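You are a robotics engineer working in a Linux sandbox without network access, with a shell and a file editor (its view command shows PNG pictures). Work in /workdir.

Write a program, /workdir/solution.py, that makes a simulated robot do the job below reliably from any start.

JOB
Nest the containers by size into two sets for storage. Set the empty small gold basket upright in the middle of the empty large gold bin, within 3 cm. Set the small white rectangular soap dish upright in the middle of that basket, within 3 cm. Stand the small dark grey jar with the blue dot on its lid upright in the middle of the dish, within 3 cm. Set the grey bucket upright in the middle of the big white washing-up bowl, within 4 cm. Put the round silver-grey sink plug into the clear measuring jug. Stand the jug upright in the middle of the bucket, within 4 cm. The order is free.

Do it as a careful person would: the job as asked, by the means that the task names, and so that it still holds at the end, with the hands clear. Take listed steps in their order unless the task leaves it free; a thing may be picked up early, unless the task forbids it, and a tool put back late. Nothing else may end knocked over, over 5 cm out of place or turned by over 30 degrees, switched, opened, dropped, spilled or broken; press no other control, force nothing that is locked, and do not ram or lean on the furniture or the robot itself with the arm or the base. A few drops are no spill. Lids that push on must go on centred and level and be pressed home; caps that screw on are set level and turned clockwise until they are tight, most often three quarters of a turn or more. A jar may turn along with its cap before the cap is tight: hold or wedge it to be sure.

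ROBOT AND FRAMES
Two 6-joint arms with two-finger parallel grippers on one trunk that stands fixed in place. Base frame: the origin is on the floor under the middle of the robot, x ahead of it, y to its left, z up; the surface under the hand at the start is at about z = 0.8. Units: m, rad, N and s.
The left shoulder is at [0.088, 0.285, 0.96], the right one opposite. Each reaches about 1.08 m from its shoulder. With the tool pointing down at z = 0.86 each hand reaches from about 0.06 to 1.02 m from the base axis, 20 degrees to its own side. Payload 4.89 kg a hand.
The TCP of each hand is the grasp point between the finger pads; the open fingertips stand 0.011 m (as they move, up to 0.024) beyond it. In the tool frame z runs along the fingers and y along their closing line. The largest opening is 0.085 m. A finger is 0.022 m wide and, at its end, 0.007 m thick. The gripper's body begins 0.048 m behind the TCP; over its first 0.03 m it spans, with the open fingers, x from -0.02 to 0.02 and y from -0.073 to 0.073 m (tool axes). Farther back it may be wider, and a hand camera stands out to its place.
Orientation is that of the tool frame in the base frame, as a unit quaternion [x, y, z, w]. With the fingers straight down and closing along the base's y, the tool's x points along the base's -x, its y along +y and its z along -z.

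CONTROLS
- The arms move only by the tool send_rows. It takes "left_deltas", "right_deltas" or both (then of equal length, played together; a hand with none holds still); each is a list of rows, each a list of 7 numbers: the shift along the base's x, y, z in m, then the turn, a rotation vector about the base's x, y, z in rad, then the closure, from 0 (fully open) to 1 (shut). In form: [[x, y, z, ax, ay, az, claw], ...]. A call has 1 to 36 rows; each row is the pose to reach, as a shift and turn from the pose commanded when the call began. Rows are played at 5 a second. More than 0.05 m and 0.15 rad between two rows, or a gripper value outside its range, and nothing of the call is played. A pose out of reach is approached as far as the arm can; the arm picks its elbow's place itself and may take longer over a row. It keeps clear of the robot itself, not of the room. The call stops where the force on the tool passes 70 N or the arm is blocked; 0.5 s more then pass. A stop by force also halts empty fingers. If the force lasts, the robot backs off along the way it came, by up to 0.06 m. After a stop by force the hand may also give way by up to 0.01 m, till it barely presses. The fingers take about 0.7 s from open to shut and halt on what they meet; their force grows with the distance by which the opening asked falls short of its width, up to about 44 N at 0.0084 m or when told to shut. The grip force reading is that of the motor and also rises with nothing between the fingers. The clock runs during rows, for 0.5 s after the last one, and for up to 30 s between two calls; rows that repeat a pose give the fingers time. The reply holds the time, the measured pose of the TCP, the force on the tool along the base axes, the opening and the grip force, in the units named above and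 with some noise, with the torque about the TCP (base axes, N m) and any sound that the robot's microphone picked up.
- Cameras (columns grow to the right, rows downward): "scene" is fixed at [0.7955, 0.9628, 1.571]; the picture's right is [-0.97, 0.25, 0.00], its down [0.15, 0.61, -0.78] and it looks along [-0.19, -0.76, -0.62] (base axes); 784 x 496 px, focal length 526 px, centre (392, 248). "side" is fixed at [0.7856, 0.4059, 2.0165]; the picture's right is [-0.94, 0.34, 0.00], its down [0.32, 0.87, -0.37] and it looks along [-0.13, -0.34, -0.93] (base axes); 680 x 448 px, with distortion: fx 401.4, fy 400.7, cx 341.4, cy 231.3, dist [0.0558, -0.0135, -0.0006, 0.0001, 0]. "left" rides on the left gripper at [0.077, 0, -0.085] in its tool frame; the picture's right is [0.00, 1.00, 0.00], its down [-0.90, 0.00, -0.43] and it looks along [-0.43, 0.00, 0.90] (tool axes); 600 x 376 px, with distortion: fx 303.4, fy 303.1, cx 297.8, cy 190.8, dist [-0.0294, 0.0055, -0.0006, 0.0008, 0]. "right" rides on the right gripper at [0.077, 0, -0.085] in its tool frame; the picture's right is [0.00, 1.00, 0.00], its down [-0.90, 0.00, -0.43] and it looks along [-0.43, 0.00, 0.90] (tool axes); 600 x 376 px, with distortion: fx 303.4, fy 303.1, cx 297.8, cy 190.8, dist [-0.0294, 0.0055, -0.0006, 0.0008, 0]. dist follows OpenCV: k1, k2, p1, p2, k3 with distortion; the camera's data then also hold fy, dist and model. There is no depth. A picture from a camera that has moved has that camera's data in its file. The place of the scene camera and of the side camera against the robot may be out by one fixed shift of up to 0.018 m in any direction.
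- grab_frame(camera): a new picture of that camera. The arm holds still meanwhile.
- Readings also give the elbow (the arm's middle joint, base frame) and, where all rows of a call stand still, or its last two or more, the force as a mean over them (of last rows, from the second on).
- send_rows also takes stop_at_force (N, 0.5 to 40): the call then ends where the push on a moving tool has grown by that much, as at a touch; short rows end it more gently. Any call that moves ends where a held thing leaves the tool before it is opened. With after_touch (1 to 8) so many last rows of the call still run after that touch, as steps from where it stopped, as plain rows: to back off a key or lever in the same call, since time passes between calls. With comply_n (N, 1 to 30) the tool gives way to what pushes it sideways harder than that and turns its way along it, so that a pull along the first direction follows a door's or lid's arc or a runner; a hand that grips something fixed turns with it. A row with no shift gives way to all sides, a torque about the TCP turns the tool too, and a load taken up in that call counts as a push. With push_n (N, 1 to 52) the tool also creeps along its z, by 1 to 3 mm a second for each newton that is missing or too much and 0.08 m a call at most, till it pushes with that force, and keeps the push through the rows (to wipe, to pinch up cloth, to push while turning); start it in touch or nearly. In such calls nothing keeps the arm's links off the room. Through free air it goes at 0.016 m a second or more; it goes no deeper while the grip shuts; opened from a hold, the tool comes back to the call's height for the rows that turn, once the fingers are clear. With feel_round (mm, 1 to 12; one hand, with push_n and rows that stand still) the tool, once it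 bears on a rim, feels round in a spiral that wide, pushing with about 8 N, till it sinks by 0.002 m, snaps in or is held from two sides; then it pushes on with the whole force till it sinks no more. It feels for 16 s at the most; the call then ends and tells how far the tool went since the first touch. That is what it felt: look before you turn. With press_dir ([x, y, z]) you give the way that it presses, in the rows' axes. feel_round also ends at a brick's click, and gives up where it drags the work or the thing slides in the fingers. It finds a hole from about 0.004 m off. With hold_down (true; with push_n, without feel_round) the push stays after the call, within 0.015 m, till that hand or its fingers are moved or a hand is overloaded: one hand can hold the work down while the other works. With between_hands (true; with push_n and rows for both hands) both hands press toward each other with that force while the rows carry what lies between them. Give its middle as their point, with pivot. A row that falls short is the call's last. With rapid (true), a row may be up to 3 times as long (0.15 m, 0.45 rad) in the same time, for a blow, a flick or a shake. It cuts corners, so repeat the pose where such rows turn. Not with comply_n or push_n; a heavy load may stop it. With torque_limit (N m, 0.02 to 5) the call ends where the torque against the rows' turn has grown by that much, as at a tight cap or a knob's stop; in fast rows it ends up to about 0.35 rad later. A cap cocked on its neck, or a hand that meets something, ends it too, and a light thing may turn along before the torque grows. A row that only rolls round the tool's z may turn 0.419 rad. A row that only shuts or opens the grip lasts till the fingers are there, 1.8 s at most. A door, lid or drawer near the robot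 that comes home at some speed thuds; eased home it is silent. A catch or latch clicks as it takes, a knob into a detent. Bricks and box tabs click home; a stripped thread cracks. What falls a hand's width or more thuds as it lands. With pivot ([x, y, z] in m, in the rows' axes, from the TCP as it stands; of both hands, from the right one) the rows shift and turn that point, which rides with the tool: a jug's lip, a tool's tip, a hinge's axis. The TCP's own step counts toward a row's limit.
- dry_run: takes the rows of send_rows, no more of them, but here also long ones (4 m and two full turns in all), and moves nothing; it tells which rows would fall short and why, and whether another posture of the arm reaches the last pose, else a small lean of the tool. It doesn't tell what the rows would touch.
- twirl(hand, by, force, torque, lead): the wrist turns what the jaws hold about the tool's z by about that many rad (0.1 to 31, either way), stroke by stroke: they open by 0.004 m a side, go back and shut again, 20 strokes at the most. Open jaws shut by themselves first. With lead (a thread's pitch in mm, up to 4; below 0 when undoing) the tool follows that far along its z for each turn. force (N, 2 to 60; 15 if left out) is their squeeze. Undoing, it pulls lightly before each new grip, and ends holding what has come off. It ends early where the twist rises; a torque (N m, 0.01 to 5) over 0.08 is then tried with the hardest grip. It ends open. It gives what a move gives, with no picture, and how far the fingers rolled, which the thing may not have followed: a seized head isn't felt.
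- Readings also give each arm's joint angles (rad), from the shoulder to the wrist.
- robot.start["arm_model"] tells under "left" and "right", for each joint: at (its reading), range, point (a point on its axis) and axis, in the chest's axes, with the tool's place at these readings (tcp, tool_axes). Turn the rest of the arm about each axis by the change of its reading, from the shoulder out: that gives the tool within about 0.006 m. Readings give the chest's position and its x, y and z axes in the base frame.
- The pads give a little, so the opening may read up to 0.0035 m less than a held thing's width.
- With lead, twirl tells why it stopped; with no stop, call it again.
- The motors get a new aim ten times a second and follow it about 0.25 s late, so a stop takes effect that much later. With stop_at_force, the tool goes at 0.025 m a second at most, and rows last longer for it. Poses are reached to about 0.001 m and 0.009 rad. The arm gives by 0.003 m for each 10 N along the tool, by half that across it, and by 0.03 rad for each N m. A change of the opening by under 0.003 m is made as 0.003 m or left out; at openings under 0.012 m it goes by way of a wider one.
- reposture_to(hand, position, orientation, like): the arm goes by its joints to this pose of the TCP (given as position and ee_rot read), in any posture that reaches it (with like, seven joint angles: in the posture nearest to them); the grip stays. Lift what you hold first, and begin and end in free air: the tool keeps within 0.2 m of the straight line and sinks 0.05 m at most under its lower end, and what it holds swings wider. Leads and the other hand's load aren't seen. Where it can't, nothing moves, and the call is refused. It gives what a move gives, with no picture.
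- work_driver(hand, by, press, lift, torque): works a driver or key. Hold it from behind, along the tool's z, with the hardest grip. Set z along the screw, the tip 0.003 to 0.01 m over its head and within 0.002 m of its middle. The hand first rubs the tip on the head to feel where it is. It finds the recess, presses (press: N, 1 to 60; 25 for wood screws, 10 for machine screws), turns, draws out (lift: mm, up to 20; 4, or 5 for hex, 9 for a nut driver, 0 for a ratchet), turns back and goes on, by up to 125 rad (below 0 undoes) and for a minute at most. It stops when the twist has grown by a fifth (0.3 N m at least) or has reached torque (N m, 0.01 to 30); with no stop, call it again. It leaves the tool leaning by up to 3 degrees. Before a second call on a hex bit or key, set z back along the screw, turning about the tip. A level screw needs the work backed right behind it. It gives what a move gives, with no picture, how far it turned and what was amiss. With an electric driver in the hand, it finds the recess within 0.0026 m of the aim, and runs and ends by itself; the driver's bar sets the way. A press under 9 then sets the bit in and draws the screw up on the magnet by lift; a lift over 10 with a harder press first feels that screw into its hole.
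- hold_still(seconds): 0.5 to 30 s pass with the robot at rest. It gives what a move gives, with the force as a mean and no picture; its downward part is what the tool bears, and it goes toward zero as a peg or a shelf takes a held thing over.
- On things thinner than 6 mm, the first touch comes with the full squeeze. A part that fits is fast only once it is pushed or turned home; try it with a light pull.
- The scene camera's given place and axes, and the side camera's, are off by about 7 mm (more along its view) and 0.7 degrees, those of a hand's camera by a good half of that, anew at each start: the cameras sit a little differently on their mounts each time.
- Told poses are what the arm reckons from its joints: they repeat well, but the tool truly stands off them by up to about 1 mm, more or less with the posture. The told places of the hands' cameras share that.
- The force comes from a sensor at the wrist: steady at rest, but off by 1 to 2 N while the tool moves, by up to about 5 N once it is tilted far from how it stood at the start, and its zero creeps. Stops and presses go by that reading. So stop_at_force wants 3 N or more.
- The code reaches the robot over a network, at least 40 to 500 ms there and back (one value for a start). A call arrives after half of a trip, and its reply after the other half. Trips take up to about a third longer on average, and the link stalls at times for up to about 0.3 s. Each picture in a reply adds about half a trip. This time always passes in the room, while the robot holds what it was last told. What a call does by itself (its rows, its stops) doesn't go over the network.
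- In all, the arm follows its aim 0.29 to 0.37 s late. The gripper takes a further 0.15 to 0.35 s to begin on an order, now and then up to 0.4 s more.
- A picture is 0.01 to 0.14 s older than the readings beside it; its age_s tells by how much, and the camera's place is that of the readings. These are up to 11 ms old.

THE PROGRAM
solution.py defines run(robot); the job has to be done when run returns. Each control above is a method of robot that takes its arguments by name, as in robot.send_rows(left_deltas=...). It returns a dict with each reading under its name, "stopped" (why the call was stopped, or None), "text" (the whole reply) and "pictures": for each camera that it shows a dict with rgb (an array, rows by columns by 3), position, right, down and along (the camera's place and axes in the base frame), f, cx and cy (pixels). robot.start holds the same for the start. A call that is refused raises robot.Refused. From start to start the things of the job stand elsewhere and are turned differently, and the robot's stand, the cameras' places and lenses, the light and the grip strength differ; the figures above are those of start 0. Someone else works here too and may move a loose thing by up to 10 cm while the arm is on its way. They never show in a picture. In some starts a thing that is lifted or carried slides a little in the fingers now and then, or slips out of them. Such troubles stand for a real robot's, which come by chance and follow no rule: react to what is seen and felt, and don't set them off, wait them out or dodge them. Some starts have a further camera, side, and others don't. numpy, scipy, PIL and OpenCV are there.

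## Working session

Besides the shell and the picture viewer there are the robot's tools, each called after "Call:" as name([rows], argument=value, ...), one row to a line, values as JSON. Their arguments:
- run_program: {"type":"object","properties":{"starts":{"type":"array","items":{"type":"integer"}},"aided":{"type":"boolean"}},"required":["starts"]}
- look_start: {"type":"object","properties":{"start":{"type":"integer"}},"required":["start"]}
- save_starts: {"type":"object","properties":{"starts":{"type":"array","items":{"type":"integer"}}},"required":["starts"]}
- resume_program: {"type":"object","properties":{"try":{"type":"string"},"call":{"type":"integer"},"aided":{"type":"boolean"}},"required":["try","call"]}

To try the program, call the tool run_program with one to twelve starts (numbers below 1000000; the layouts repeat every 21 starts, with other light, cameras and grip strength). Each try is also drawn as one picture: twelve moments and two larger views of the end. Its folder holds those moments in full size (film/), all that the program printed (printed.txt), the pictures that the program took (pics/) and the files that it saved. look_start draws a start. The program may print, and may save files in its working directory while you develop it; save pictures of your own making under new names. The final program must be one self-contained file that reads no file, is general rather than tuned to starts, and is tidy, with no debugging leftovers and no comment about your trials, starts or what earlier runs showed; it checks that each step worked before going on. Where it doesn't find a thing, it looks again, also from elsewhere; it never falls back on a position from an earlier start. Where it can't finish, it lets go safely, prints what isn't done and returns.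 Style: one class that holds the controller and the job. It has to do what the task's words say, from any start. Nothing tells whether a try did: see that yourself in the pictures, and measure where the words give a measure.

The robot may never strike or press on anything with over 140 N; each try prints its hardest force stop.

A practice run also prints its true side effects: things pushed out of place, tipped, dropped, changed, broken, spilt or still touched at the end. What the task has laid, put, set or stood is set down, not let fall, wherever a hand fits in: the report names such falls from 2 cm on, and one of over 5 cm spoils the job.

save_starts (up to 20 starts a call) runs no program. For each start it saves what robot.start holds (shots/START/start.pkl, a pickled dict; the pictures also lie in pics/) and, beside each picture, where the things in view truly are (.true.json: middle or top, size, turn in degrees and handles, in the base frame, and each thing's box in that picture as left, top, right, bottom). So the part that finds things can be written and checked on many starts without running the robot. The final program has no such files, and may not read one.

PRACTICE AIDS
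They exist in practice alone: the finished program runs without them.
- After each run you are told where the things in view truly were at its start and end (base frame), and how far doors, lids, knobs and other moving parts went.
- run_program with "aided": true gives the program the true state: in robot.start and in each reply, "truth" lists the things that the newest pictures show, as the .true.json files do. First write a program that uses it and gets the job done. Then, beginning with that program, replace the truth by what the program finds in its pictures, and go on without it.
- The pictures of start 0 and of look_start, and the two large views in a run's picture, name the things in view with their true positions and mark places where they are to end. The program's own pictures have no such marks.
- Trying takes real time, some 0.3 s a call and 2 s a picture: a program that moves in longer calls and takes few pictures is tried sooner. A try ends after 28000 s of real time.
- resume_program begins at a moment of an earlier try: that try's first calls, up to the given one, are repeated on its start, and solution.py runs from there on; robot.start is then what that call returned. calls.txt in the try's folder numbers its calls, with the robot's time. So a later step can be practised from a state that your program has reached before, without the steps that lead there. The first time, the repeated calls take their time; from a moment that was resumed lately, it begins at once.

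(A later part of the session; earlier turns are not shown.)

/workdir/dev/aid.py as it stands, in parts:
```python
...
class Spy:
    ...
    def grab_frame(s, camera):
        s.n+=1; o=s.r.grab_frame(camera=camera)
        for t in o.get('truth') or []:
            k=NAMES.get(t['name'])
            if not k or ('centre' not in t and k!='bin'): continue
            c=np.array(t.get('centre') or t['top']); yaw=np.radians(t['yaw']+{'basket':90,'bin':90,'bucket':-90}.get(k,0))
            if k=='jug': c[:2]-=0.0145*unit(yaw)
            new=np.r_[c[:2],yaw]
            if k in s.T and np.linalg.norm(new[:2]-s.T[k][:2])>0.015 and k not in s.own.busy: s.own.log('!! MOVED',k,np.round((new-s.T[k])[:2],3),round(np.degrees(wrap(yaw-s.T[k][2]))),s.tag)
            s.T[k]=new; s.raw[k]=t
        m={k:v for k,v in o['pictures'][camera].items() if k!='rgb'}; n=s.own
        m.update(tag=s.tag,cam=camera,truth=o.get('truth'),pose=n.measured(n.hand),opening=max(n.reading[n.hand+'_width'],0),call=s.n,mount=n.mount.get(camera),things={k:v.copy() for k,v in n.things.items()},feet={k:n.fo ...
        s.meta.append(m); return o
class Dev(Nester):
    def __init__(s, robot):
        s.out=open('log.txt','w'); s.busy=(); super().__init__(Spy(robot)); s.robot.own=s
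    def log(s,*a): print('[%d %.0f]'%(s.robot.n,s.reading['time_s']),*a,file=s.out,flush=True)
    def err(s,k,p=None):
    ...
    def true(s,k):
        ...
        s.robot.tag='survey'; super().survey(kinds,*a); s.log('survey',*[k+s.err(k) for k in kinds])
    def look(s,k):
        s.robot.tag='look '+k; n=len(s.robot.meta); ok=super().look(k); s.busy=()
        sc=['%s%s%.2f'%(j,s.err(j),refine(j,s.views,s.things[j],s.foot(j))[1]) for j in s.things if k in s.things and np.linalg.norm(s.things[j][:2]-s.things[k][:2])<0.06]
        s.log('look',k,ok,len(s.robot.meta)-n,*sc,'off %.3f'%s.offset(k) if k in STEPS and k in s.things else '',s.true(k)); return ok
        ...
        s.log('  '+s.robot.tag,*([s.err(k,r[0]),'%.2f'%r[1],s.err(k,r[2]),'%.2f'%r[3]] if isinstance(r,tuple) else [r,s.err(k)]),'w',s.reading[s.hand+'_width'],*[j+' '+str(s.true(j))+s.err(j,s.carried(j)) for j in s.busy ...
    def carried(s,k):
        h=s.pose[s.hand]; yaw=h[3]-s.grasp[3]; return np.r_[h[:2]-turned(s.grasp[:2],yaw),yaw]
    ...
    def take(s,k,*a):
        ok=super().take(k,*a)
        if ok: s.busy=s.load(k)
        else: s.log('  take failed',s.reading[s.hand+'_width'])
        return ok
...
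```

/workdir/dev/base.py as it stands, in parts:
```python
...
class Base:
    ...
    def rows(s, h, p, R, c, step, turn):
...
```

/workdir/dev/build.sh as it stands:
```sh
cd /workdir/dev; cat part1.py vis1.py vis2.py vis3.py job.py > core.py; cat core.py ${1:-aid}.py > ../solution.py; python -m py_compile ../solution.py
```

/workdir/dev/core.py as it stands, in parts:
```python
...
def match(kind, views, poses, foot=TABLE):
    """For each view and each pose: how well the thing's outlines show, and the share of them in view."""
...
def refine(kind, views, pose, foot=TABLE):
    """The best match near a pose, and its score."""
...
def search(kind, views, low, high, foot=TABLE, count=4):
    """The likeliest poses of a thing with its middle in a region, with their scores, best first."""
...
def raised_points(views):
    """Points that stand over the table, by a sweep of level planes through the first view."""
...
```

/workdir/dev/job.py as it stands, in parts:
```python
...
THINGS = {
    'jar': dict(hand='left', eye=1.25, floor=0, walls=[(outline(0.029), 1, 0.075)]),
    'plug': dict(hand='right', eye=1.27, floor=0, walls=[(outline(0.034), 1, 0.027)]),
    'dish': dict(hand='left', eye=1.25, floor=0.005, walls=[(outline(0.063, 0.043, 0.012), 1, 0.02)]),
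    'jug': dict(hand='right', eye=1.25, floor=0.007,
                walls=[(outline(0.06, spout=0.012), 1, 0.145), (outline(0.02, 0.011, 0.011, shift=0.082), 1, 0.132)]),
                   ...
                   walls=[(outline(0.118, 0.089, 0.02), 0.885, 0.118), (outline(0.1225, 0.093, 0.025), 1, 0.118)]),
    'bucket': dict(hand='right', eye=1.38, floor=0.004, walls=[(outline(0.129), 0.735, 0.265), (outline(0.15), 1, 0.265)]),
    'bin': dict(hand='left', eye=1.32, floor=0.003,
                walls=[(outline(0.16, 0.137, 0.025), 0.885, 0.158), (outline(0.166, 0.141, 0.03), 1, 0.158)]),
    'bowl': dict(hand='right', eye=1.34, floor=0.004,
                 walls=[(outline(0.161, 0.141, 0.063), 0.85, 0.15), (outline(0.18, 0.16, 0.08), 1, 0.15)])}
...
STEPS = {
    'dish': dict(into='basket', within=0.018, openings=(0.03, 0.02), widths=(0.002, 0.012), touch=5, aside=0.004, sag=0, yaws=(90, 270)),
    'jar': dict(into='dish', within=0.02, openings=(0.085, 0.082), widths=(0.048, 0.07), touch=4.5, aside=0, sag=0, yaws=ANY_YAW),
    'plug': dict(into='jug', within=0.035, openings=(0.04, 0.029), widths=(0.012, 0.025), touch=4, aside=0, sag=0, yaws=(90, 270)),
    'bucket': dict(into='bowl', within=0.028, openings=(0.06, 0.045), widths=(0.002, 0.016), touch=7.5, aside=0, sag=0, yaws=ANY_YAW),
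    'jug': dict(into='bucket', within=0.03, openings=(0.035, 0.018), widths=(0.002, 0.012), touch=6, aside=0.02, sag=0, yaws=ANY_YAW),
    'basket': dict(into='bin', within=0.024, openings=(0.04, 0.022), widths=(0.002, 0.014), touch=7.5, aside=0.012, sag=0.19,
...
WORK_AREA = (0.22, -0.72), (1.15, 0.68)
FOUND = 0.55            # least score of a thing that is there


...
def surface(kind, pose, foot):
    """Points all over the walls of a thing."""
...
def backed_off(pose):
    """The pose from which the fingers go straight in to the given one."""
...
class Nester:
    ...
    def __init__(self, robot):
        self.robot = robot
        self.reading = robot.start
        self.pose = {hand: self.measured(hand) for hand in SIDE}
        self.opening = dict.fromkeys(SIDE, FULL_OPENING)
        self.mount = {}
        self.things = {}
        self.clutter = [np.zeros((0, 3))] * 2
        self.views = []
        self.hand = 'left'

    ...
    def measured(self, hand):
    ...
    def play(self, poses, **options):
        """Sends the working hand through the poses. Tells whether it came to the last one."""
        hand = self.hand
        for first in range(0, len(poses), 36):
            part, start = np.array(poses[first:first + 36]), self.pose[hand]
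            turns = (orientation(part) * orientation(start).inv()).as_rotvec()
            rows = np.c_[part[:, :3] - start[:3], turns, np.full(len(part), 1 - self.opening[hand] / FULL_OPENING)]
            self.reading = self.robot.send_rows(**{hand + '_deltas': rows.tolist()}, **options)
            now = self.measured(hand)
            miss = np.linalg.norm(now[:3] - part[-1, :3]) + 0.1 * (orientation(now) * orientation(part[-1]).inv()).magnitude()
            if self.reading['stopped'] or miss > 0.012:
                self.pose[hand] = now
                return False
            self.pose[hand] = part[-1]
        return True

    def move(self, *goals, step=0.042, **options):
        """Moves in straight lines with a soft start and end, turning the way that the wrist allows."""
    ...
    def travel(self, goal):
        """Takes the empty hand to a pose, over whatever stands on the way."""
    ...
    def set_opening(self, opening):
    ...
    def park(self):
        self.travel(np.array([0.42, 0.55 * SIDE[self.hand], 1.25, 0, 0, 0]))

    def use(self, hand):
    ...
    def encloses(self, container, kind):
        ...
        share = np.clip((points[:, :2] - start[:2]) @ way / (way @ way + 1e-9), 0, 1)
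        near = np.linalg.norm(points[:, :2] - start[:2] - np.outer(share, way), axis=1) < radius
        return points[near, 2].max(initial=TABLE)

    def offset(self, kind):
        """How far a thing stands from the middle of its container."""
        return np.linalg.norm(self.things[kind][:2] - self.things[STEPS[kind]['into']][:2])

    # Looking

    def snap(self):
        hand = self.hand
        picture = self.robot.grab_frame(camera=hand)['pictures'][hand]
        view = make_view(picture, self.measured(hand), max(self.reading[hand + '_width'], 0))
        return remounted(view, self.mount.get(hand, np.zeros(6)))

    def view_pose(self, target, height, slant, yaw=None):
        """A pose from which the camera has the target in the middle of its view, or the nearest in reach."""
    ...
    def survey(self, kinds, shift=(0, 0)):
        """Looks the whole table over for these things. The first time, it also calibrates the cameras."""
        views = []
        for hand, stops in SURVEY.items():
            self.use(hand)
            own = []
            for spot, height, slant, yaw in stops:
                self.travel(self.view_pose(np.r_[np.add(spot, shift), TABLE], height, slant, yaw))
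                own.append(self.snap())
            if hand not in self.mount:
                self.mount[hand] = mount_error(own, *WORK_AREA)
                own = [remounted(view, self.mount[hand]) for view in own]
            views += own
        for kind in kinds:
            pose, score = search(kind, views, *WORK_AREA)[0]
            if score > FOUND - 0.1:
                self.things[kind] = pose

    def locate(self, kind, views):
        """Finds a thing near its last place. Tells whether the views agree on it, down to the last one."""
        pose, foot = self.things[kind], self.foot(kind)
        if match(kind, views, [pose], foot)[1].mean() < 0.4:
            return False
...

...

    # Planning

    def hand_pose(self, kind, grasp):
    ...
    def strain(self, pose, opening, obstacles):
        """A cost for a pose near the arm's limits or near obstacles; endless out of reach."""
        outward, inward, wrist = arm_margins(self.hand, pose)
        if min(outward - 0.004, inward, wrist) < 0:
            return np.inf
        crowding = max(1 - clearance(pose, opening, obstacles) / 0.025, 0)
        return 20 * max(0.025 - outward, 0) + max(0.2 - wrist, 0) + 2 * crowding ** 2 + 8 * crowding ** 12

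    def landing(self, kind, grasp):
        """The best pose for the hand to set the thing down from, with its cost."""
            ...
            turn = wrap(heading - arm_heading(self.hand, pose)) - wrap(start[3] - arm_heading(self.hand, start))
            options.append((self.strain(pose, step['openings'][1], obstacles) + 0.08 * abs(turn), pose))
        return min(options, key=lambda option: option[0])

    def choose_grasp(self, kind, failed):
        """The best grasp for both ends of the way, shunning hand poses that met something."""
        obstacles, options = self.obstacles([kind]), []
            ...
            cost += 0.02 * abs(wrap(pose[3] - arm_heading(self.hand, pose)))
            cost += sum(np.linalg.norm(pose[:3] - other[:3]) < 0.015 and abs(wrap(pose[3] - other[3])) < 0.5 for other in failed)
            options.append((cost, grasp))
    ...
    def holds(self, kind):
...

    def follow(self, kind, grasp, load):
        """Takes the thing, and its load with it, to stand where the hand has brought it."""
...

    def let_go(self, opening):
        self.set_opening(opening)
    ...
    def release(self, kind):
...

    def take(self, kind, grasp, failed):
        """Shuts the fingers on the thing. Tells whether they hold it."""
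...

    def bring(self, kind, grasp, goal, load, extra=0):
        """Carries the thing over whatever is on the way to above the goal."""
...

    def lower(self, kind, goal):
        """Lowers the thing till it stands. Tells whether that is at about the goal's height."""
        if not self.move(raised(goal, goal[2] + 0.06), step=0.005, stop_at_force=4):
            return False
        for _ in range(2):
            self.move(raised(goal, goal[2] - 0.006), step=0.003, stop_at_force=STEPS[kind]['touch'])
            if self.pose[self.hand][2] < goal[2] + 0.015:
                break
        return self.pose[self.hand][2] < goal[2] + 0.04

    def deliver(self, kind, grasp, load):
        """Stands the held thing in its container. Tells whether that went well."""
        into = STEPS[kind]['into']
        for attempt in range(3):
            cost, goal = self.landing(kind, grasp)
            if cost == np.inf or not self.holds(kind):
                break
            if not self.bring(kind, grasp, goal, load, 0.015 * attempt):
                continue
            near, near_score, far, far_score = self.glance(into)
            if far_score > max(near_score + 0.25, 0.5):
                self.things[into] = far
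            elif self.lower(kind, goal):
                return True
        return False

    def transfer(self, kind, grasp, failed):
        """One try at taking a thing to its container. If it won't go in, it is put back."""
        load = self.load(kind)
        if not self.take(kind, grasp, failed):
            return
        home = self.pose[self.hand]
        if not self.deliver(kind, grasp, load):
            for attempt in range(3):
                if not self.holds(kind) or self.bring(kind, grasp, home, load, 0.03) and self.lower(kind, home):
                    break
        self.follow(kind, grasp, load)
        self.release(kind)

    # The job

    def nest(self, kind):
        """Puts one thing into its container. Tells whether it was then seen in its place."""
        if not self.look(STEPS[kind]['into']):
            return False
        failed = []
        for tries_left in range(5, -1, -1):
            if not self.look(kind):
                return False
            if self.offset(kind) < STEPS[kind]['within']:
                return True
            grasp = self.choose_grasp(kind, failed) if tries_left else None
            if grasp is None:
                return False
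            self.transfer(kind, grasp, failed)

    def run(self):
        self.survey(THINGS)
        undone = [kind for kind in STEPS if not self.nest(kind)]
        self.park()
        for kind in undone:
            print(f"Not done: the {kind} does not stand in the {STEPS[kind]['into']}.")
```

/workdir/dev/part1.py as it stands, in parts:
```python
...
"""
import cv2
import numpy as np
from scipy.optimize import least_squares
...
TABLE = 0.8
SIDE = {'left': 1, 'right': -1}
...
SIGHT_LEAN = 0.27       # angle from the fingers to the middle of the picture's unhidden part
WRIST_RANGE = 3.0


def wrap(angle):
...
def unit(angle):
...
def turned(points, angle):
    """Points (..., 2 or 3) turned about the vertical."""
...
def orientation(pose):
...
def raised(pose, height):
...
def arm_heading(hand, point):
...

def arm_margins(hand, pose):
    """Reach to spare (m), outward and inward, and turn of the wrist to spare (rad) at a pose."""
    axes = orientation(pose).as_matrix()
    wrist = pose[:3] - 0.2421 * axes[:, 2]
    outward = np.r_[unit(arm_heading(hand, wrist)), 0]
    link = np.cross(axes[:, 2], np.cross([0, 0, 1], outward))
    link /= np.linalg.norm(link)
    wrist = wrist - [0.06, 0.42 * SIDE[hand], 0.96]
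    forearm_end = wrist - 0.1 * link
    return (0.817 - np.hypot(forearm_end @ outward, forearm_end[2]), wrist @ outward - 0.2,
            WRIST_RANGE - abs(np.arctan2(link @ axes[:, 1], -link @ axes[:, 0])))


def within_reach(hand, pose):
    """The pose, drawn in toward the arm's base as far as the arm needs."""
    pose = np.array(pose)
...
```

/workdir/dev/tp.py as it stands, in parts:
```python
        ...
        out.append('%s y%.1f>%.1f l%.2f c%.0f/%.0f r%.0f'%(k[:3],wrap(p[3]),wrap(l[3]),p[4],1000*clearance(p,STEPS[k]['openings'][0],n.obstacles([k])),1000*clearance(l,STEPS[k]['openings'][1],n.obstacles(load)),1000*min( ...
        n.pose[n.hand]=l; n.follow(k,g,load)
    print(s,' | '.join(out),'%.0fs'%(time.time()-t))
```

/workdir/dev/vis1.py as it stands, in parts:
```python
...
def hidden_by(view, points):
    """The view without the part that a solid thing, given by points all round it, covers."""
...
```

View /workdir/view/a.png

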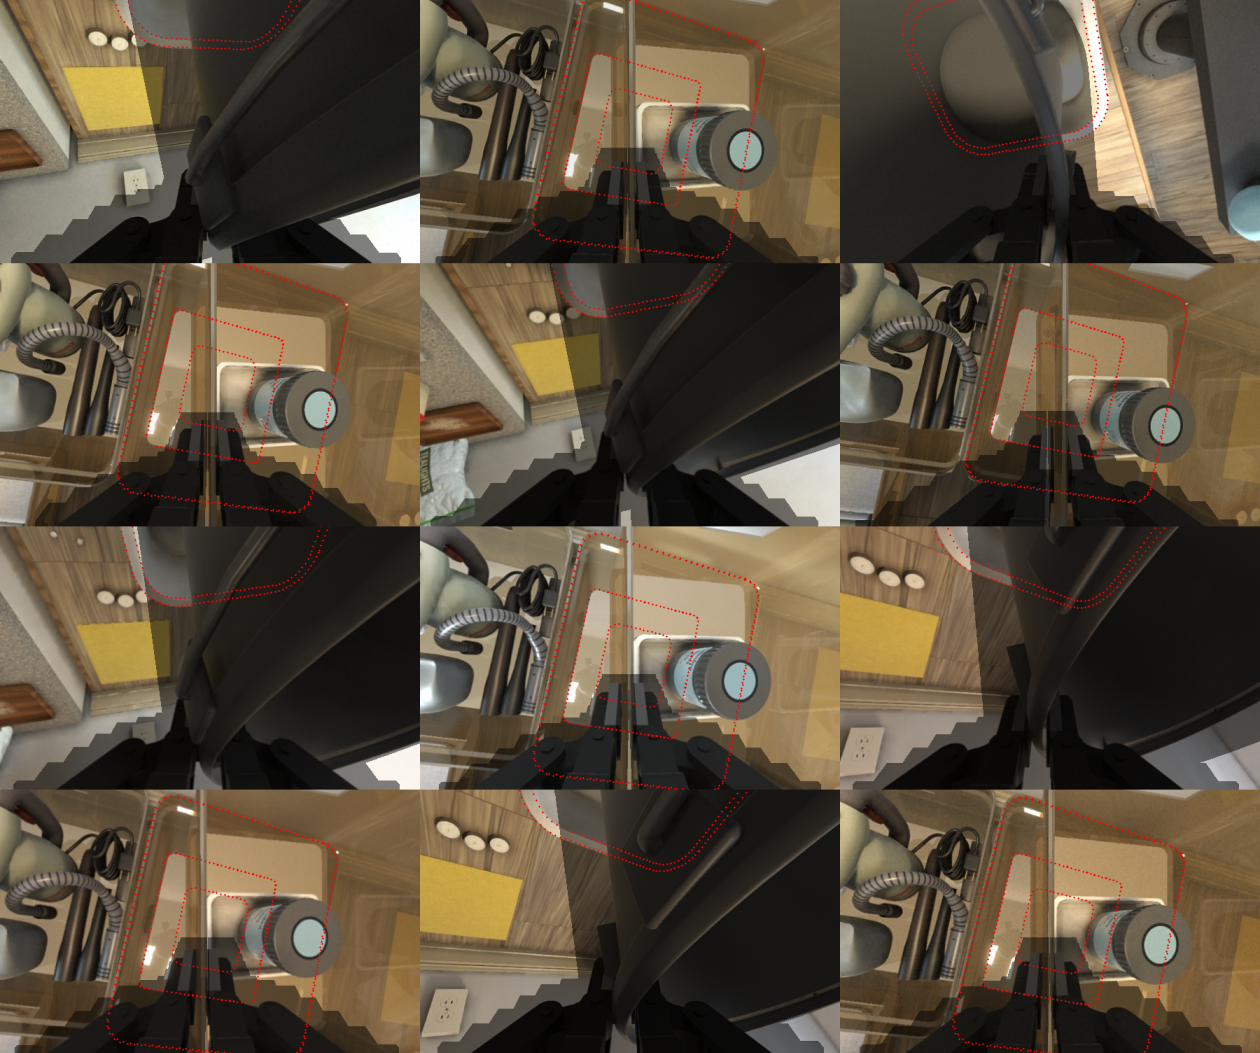

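```bash
cd /workdir/dev; python - <<'E'
p=open('part1.py').read()
p=p.replace('''WRIST_RANGE = 3.0
''','''WRIST_RANGE = 3.0
SWING_RANGE = 0.5       # swung out farther, an arm's shoulder sweeps over the table's edge
''')
a=p.index('def arm_margins'); b=p.index('def within_reach')
p=p[:a]+'''def arm_margins(hand, pose):
    """What the arm has to spare at a pose: reach outward and inward (m), turn of the wrist, swing."""
    axes = orientation(pose).as_matrix()
    wrist = pose[:3] - 0.2421 * axes[:, 2]
    heading = arm_heading(hand, wrist)
    outward = np.r_[unit(heading), 0]
    link = np.cross(axes[:, 2], np.cross([0, 0, 1], outward))
    link /= np.linalg.norm(link)
    wrist = wrist - [0.06, 0.42 * SIDE[hand], 0.96]
    forearm_end = wrist - 0.1 * link
    return (0.817 - np.hypot(forearm_end @ outward, forearm_end[2]), wrist @ outward - 0.2,
            WRIST_RANGE - abs(np.arctan2(link @ axes[:, 1], -link @ axes[:, 0])), SWING_RANGE - SIDE[hand] * heading)


'''+p[b:]
open('part1.py','w').write(p)

s=open('job.py').read()
def rep(a,b,n=1):
    global s
    assert s.count(a)>=1,a
    s=s.replace(a,b)
rep("'dish': dict(into='basket', within=0.018,","'dish': dict(into='basket', within=0.023,")
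rep("within=0.02, openings=(0.085","within=(0.024, 0.013), openings=(0.085")
rep("within=0.028, openings=(0.06","within=0.031, openings=(0.06")
rep("within=0.03, openings=(0.035","within=0.033, openings=(0.035")
rep("FOUND = 0.55            # least score of a thing that is there\n","")
rep("        self.views = []\n        self.hand = 'left'","        self.fresh = set()\n        self.tries = dict.fromkeys(STEPS, 0)\n        self.hand = 'left'")
rep('''            self.reading = self.robot.send_rows(**{hand + '_deltas': rows.tolist()}, **options)
''','''            try:
                self.reading = self.robot.send_rows(**{hand + '_deltas': rows.tolist()}, **options)
            except self.robot.Refused:
                return False
''')
rep("np.array([0.42, 0.55 * SIDE[self.hand], 1.25, 0, 0, 0])","np.array([0.44, 0.47 * SIDE[self.hand], 1.25, 0, 0, 0])")
a=s.index("    def offset(self"); b=s.index("    # Looking")
s=s[:a]+'''    def in_place(self, kind):
        container = self.things[STEPS[kind]['into']]
        return np.linalg.norm(turned(self.things[kind][:2] - container[:2], -container[2]) / STEPS[kind]['within']) < 1

    def shift(self, kind, pose, load):
        """Takes a thing to stand at a new pose, and its load to have come along."""
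        before = self.things[kind]
        for other in load:
            x, y, yaw = self.things[other] - before
            self.things[other] = pose + np.r_[turned([x, y], pose[2] - before[2]), yaw]

'''+s[b:]
rep('''    def snap(self):
        hand = self.hand
''','''    def snap(self, hand=None):
        hand = hand or self.hand
''')
rep("if score > FOUND - 0.1:","if score > 0.45:")
a=s.index("    def locate(self"); b=s.index("    # Planning")
s=s[:a]+'''    def find(self, kind, views, least):
        """The pose of a thing at its last place or up to 0.13 from it. None if the views don't show it."""
        pose, foot = self.things[kind], self.foot(kind)
        if kind == 'bowl' and 'bucket' in self.load(kind):
            bucket = surface('bucket', self.things['bucket'], foot)
            views = [hidden_by(view, bucket[bucket[:, 2] > foot + 0.14]) for view in views]
        found, score = refine(kind, views, pose, foot)
        if score < 0.8:
            other, better = search(kind, views, pose[:2] - 0.13, pose[:2] + 0.13, foot, 3)[0]
            if better > max(score, least) + 0.15:
                found, score = other, better
        # A thing that was moved between the pictures is missing from the last one.
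        last, seen = match(kind, views[-1:], [found], foot)
        return found if score > least and last.item() >= 0.45 * score * seen.item() else None

    def locate(self, kind, views, least):
        """Brings the known pose of a thing up to date. Tells whether the views show it."""
        foot, found = self.foot(kind), self.find(kind, views, least)
        if found is None:
            return False
        moved = np.linalg.norm(found[:2] - self.things[kind][:2]) > 0.015
        self.shift(kind, np.r_[found[:2], self.things[kind][2]], self.load(kind) if moved else [kind])
        self.things[kind] = found
        if self.foot(kind) != foot:
            self.things[kind] = refine(kind, views, found, self.foot(kind))[0]
        return True

    def stack(self, kind):
        return self.load(kind) + [other for other in self.things if self.encloses(other, kind)]

    def look(self, kind):
        """Finds a thing afresh from three sides, with what is round it. Tells whether it was found."""
        known = self.things.get(kind)
        for attempt in range(4):
            if attempt >= 2:
                self.survey([kind], unit(2.0 * attempt) * 0.06)
            if kind not in self.things:
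                continue
            self.use(THINGS[kind]['hand'])
            target = np.r_[self.things[kind][:2], TABLE + THINGS[kind]['walls'][0][2] / 2]
            eye = max(THINGS[other]['eye'] for other in self.stack(kind))
            x, y = [0.55, 0.25 * SIDE[self.hand]] - target[:2]
            slants = [THINGS[kind]['slant'] * unit(np.arctan2(y, x) + 0.4 * attempt + turn) for turn in (0.9, -0.9)]
            views = []
            for slant in (0, 0), *slants:
                self.travel(self.view_pose(target, eye, slant))
                views.append(self.snap())
            seen = set()
            for other in reversed(THINGS):
                if other == kind or other in self.things and self.in_sight(other, views):
                    if self.locate(other, views, 0.75 if other != kind else 0.5 if attempt < 2 else 0.65):
                        seen.add(other)
            if kind in seen:
                self.fresh |= seen & set(self.stack(kind))
                self.note_clutter(views)
                return True
        if known is not None:
            self.things[kind] = known
        return False

    def in_sight(self, kind, views):
        return match(kind, views, [self.things[kind]], self.foot(kind))[1].mean() > 0.4

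    def note_clutter(self, views):
        """Keeps, of the last two looks, the raised points that belong to none of the job's things."""
        points = raised_points(views)
        for kind, (x, y, yaw) in self.things.items():
            for rim, _, _ in THINGS[kind]['walls']:
                rim = (turned(rim, yaw) + [x, y]).astype(np.float32)
                points = points[np.array([cv2.pointPolygonTest(rim, tuple(point[:2]), True) < -0.02 for point in points], bool)]
        self.clutter = [self.clutter[1], points]

    def still_there(self, kind, hand=None):
        """Checks in one picture that a thing has not been moved. If it shows elsewhere, notes that."""
        found = self.find(kind, [self.snap(hand)], 0.4)
        if found is not None and np.linalg.norm(found[:2] - self.things[kind][:2]) > 0.014:
            self.shift(kind, np.r_[found[:2], self.things[kind][2]], self.load(kind))
            return False
        return found is not None

    @contextmanager
    def watched(self, kind):
        """Yields the hand that is to watch a container: the idle one, if the load would hide it from the other."""
        working = self.hand
        if not THINGS[kind].get('watch'):
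            yield working
            return
        self.hand = idle = 'left' if working == 'right' else 'right'
        self.travel(self.view_pose(np.r_[self.things[kind][:2], TABLE + 0.1], 1.42, THINGS[kind]['watch']))
        self.hand = working
        yield idle
        self.hand = idle
        self.park()
        self.hand = working

'''+s[b:]
rep('''        outward, inward, wrist = arm_margins(self.hand, pose)
''','''        outward, inward, wrist, swing = arm_margins(self.hand, pose)
''')
rep("return 20 * max(0.025 - outward, 0) + max(0.2 - wrist, 0) + 2","return 20 * max(0.025 - outward, 0) + max(0.2 - wrist, 0) + max(-swing, 0) + 2")
rep('''            options.append((self.strain(pose, step['openings'][1], obstacles) + 0.08 * abs(turn), pose))
''','''            entry = arm_margins(self.hand, raised(pose, pose[2] + THINGS[into]['walls'][0][2]))[0]
            options.append((self.strain(pose, step['openings'][1], obstacles) + 0.08 * abs(turn) + 20 * max(-entry - 0.01, 0), pose))
''')
a=s.index("    def follow(self"); b=s.index("    def let_go(")
s=s[:a]+s[b:]
a=s.index("    def take(self"); b=s.index("    def bring(")
s=s[:a]+'''    def take(self, kind, grasp):
        """Shuts the fingers on the thing. Tells whether they hold it as planned."""
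        opening, pose = STEPS[kind]['openings'][0], self.hand_pose(kind, grasp)
        self.set_opening(opening)
        if not self.travel(backed_off(pose)) or not self.still_there(kind):
            return False
        if self.move(pose, step=0.005, stop_at_force=5):
            self.set_opening(0)
            # From so near, the camera makes out neither the jar nor the bucket.
            if self.holds(kind) and (kind in ('jar', 'bucket') or self.still_there(kind)):
                return True
        self.let_go(opening)
        return False

'''+s[b:]
a=s.index("    def lower(self"); b=s.index("    # The job")
s=s[:a]+'''    def lower(self, kind, goal):
        """Lowers the thing till it stands. Tells whether that is at about the goal's height."""
        if not self.move(raised(goal, goal[2] + 0.06), step=0.005, stop_at_force=4):
            return False
        for _ in range(2):
            if self.move(raised(goal, goal[2] - 0.012), step=0.003, stop_at_force=STEPS[kind]['touch']) or not self.holds(kind):
                return False
            if self.pose[self.hand][2] < goal[2] + 0.015:
                break
        return self.pose[self.hand][2] < goal[2] + 0.04

    def deliver(self, kind, grasp, load, watcher):
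        """Stands the held thing in its container. Tells whether that went well."""
        for attempt in range(3):
            cost, goal = self.landing(kind, grasp)
            if cost == np.inf or not self.holds(kind):
                break
            if self.bring(kind, grasp, goal, load, 0.015 * attempt) and self.still_there(STEPS[kind]['into'], watcher):
                if self.lower(kind, goal):
                    return True
        return False

    def transfer(self, kind, grasp):
        """One try at taking a thing to its container. If it won't go in, it is put back."""
        load = self.load(kind)
        self.fresh.clear()
        with self.watched(STEPS[kind]['into']) as watcher:
            if not self.take(kind, grasp):
                return
            home = self.pose[self.hand]
            if not self.deliver(kind, grasp, load, watcher):
                for _ in range(3):
                    if not self.holds(kind) or self.bring(kind, grasp, home, load, 0.03) and self.lower(kind, home):
                        break
            hand = self.pose[self.hand]
            yaw = hand[3] - grasp[3]
            self.shift(kind, np.r_[hand[:2] - turned(grasp[:2], yaw), yaw], load)
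            self.release(kind)

'''+s[b:]
a=s.index("    def nest(self")
s=s[:a]+'''    def nest(self, kind):
        """Puts one thing into its container, unless it is there. Tells whether it was last seen in its place."""
        tried = []
        while all(thing in self.fresh or self.look(thing) for thing in (STEPS[kind]['into'], kind)):
            if self.in_place(kind):
                return True
            self.use(THINGS[kind]['hand'])
            grasp = self.choose_grasp(kind, tried) if self.tries[kind] < 7 else None
            if grasp is None:
                break
            self.tries[kind] += 1
            tried.append(self.hand_pose(kind, grasp))
            self.transfer(kind, grasp)
        return False

    def run(self):
        """Goes through the steps till a whole round finds nothing more to do."""
        self.survey(THINGS)
        before = None
        while before != self.tries:
            before = dict(self.tries)
            undone = [kind for kind in STEPS if not self.nest(kind)]
        self.park()
        for kind in undone:
            print(f"Not done: the {kind} is not in its place in the {STEPS[kind]['into']}.")
'''
rep("def choose_grasp(self, kind, failed):","def choose_grasp(self, kind, tried):")
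rep("shunning hand poses that met something","shunning hand poses that were tried before")
rep("for other in failed)","for other in tried)")
rep("eye=1.25, floor","eye=1.25, slant=0.25, floor"); rep("eye=1.27, floor","eye=1.27, slant=0.25, floor"); rep("eye=1.38, floor","eye=1.38, slant=0.22, floor")
rep("eye=1.32, floor","eye=1.32, slant=0.25, watch=(-0.35, -0.75), floor"); rep("eye=1.34, floor","eye=1.34, slant=0.5, watch=(0.1, 0.85), floor")
open('job.py','w').write(s)
p=open('part1.py').read().replace('import cv2\n','from contextlib import contextmanager\n\nimport cv2\n'); open('part1.py','w').write(p)

s=open('aid.py').read()
a=s.index("    def look(s,k):"); b=s.index("    def carried(")
s=s[:a]+'''    def find(s,k,views,least):
        r=super().find(k,views,least); s.sc[k]=refine(k,views,s.things[k] if r is None else r,s.foot(k))[1]; s.found=r; return r
    def look(s,k):
        s.robot.tag='look '+k; n=len(s.robot.meta); ok=super().look(k); s.busy=()
        sc=['%s%s%.2f'%(j,s.err(j),s.sc.get(j,0)) for j in (s.stack(k) if k in s.things else [])]
        s.log('look',k,ok,len(s.robot.meta)-n,*sc,s.true(k)); return ok
    def still_there(s,k,*a):
        s.robot.tag='glance '+k+(' held' if s.opening[s.hand]==0 else ''); r=super().still_there(k,*a)
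        s.log('  '+s.robot.tag,r,'-' if s.found is None else s.err(k,s.found),'%.2f'%s.sc[k],'w',s.reading[s.hand+'_width'],*[j+' '+str(s.true(j))+s.err(j,s.carried(j)) for j in s.busy[-1:]]); return r
'''+s[b:]
s=s.replace("s.busy=(); super().__init__","s.busy=(); s.sc={}; super().__init__")
s=s.replace("pose=n.measured(n.hand),opening=max(n.reading[n.hand+'_width'],0)","pose=n.measured(camera),opening=max(n.reading[camera+'_width'],0)")
s=s.replace("if ok: s.busy=s.load(k)","if ok: s.busy=[j for j in s.load(k) if j!=k]+[k]")
open('aid.py','w').write(s)
s=open('tp.py').read().replace("n.pose[n.hand]=l; n.follow(k,g,load)","yaw=l[3]-g[3]; n.shift(k,np.r_[l[:2]-turned(g[:2],yaw),yaw],load)").replace("[:20]","[:20:2]")
s=s.replace("    print(s,","""    for h,k in (('left','bowl'),('right','bin')):
        n.hand=h; out.append(str(np.round(n.view_pose(np.r_[T[k][:2],0.9],1.42,THINGS[k]['watch']),2)))
    print(s,""")
open('tp.py','w').write(s)
E
sh build.sh; python tp.py | cut -d'|' -f1,6-
```

```text
0 dis y-1.6>-1.6 l-0.14 c50/14 r460 | bas y0.0>-2.9 l-0.44 c32/9 r39 | [ 0.65  0.21  1.32  0.74 -0.78 -0.51] | [ 0.89 -0.14  1.31 -1.84 -0.95  0.14] 4s
2 dis y-1.6>-1.6 l-0.14 c30/14 r456 | bas y0.0>-2.9 l-0.44 c32/9 r30 | [ 0.64  0.23  1.32  0.77 -0.8  -0.49] | [ 0.89 -0.19  1.31 -1.9  -0.96  0.09] 4s
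4 dis y-1.6>-1.6 l-0.14 c50/14 r459 | bas y0.0>-2.9 l-0.44 c31/9 r30 | [ 0.61  0.19  1.34  0.13 -0.43 -0.69] | [ 0.89 -0.19  1.31 -1.9  -0.96  0.09] 3s
6 dis y-1.6>-1.6 l-0.14 c27/14 r342 | bas y0.0>-2.9 l-0.52 c32/10 r32 | [ 0.66  0.2   1.32  0.9  -0.86 -0.42] | [ 0.88 -0.24  1.31 -1.96 -0.96  0.04] 3s
8 dis y1.6>1.6 l-0.14 c42/14 r561 | bas y0.0>-2.9 l-0.44 c31/9 r88 | [ 0.63  0.24  1.33  0.41 -0.6  -0.64] | [ 0.85 -0.14  1.31 -1.63 -0.9   0.3 ] 3s
10 dis y-1.6>-1.6 l-0.14 c22/14 r455 | bas y0.0>-2.9 l-0.44 c31/9 r113 | [ 0.52  0.16  1.34 -0.06 -0.3  -0.71] | [ 0.82 -0.24  1.32 -1.36 -0.8   0.47] 5s
12 dis y-1.6>-1.6 l-0.14 c50/14 r512 | bas y0.0>-2.9 l-0.44 c31/9 r66 | [ 0.64  0.15  1.32  0.64 -0.73 -0.56] | [ 0.86 -0.24  1.31 -1.56 -0.88  0.35] 3s
14 dis y-1.6>-1.6 l-0.14 c50/14 r399 | bas y0.0>-2.9 l-0.52 c32/10 r32 | [ 0.64  0.14  1.32  0.61 -0.72 -0.57] | [ 0.88 -0.24  1.31 -1.96 -0.96  0.04] 6s
16 dis y-1.6>-1.6 l-0.14 c45/14 r410 | bas y0.0>-2.9 l-0.44 c32/9 r66 | [ 0.62  0.15  1.33  0.17 -0.45 -0.69] | [ 0.86 -0.24  1.31 -1.56 -0.88  0.35] 4s
19 dis y-1.6>-1.6 l-0.14 c27/14 r570 | bas y0.0>-2.9 l-0.44 c31/9 r88 | [ 0.59  0.24  1.34 -0.05 -0.32 -0.71] | [ 0.85 -0.14  1.31 -1.63 -0.9   0.3 ] 4s
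```

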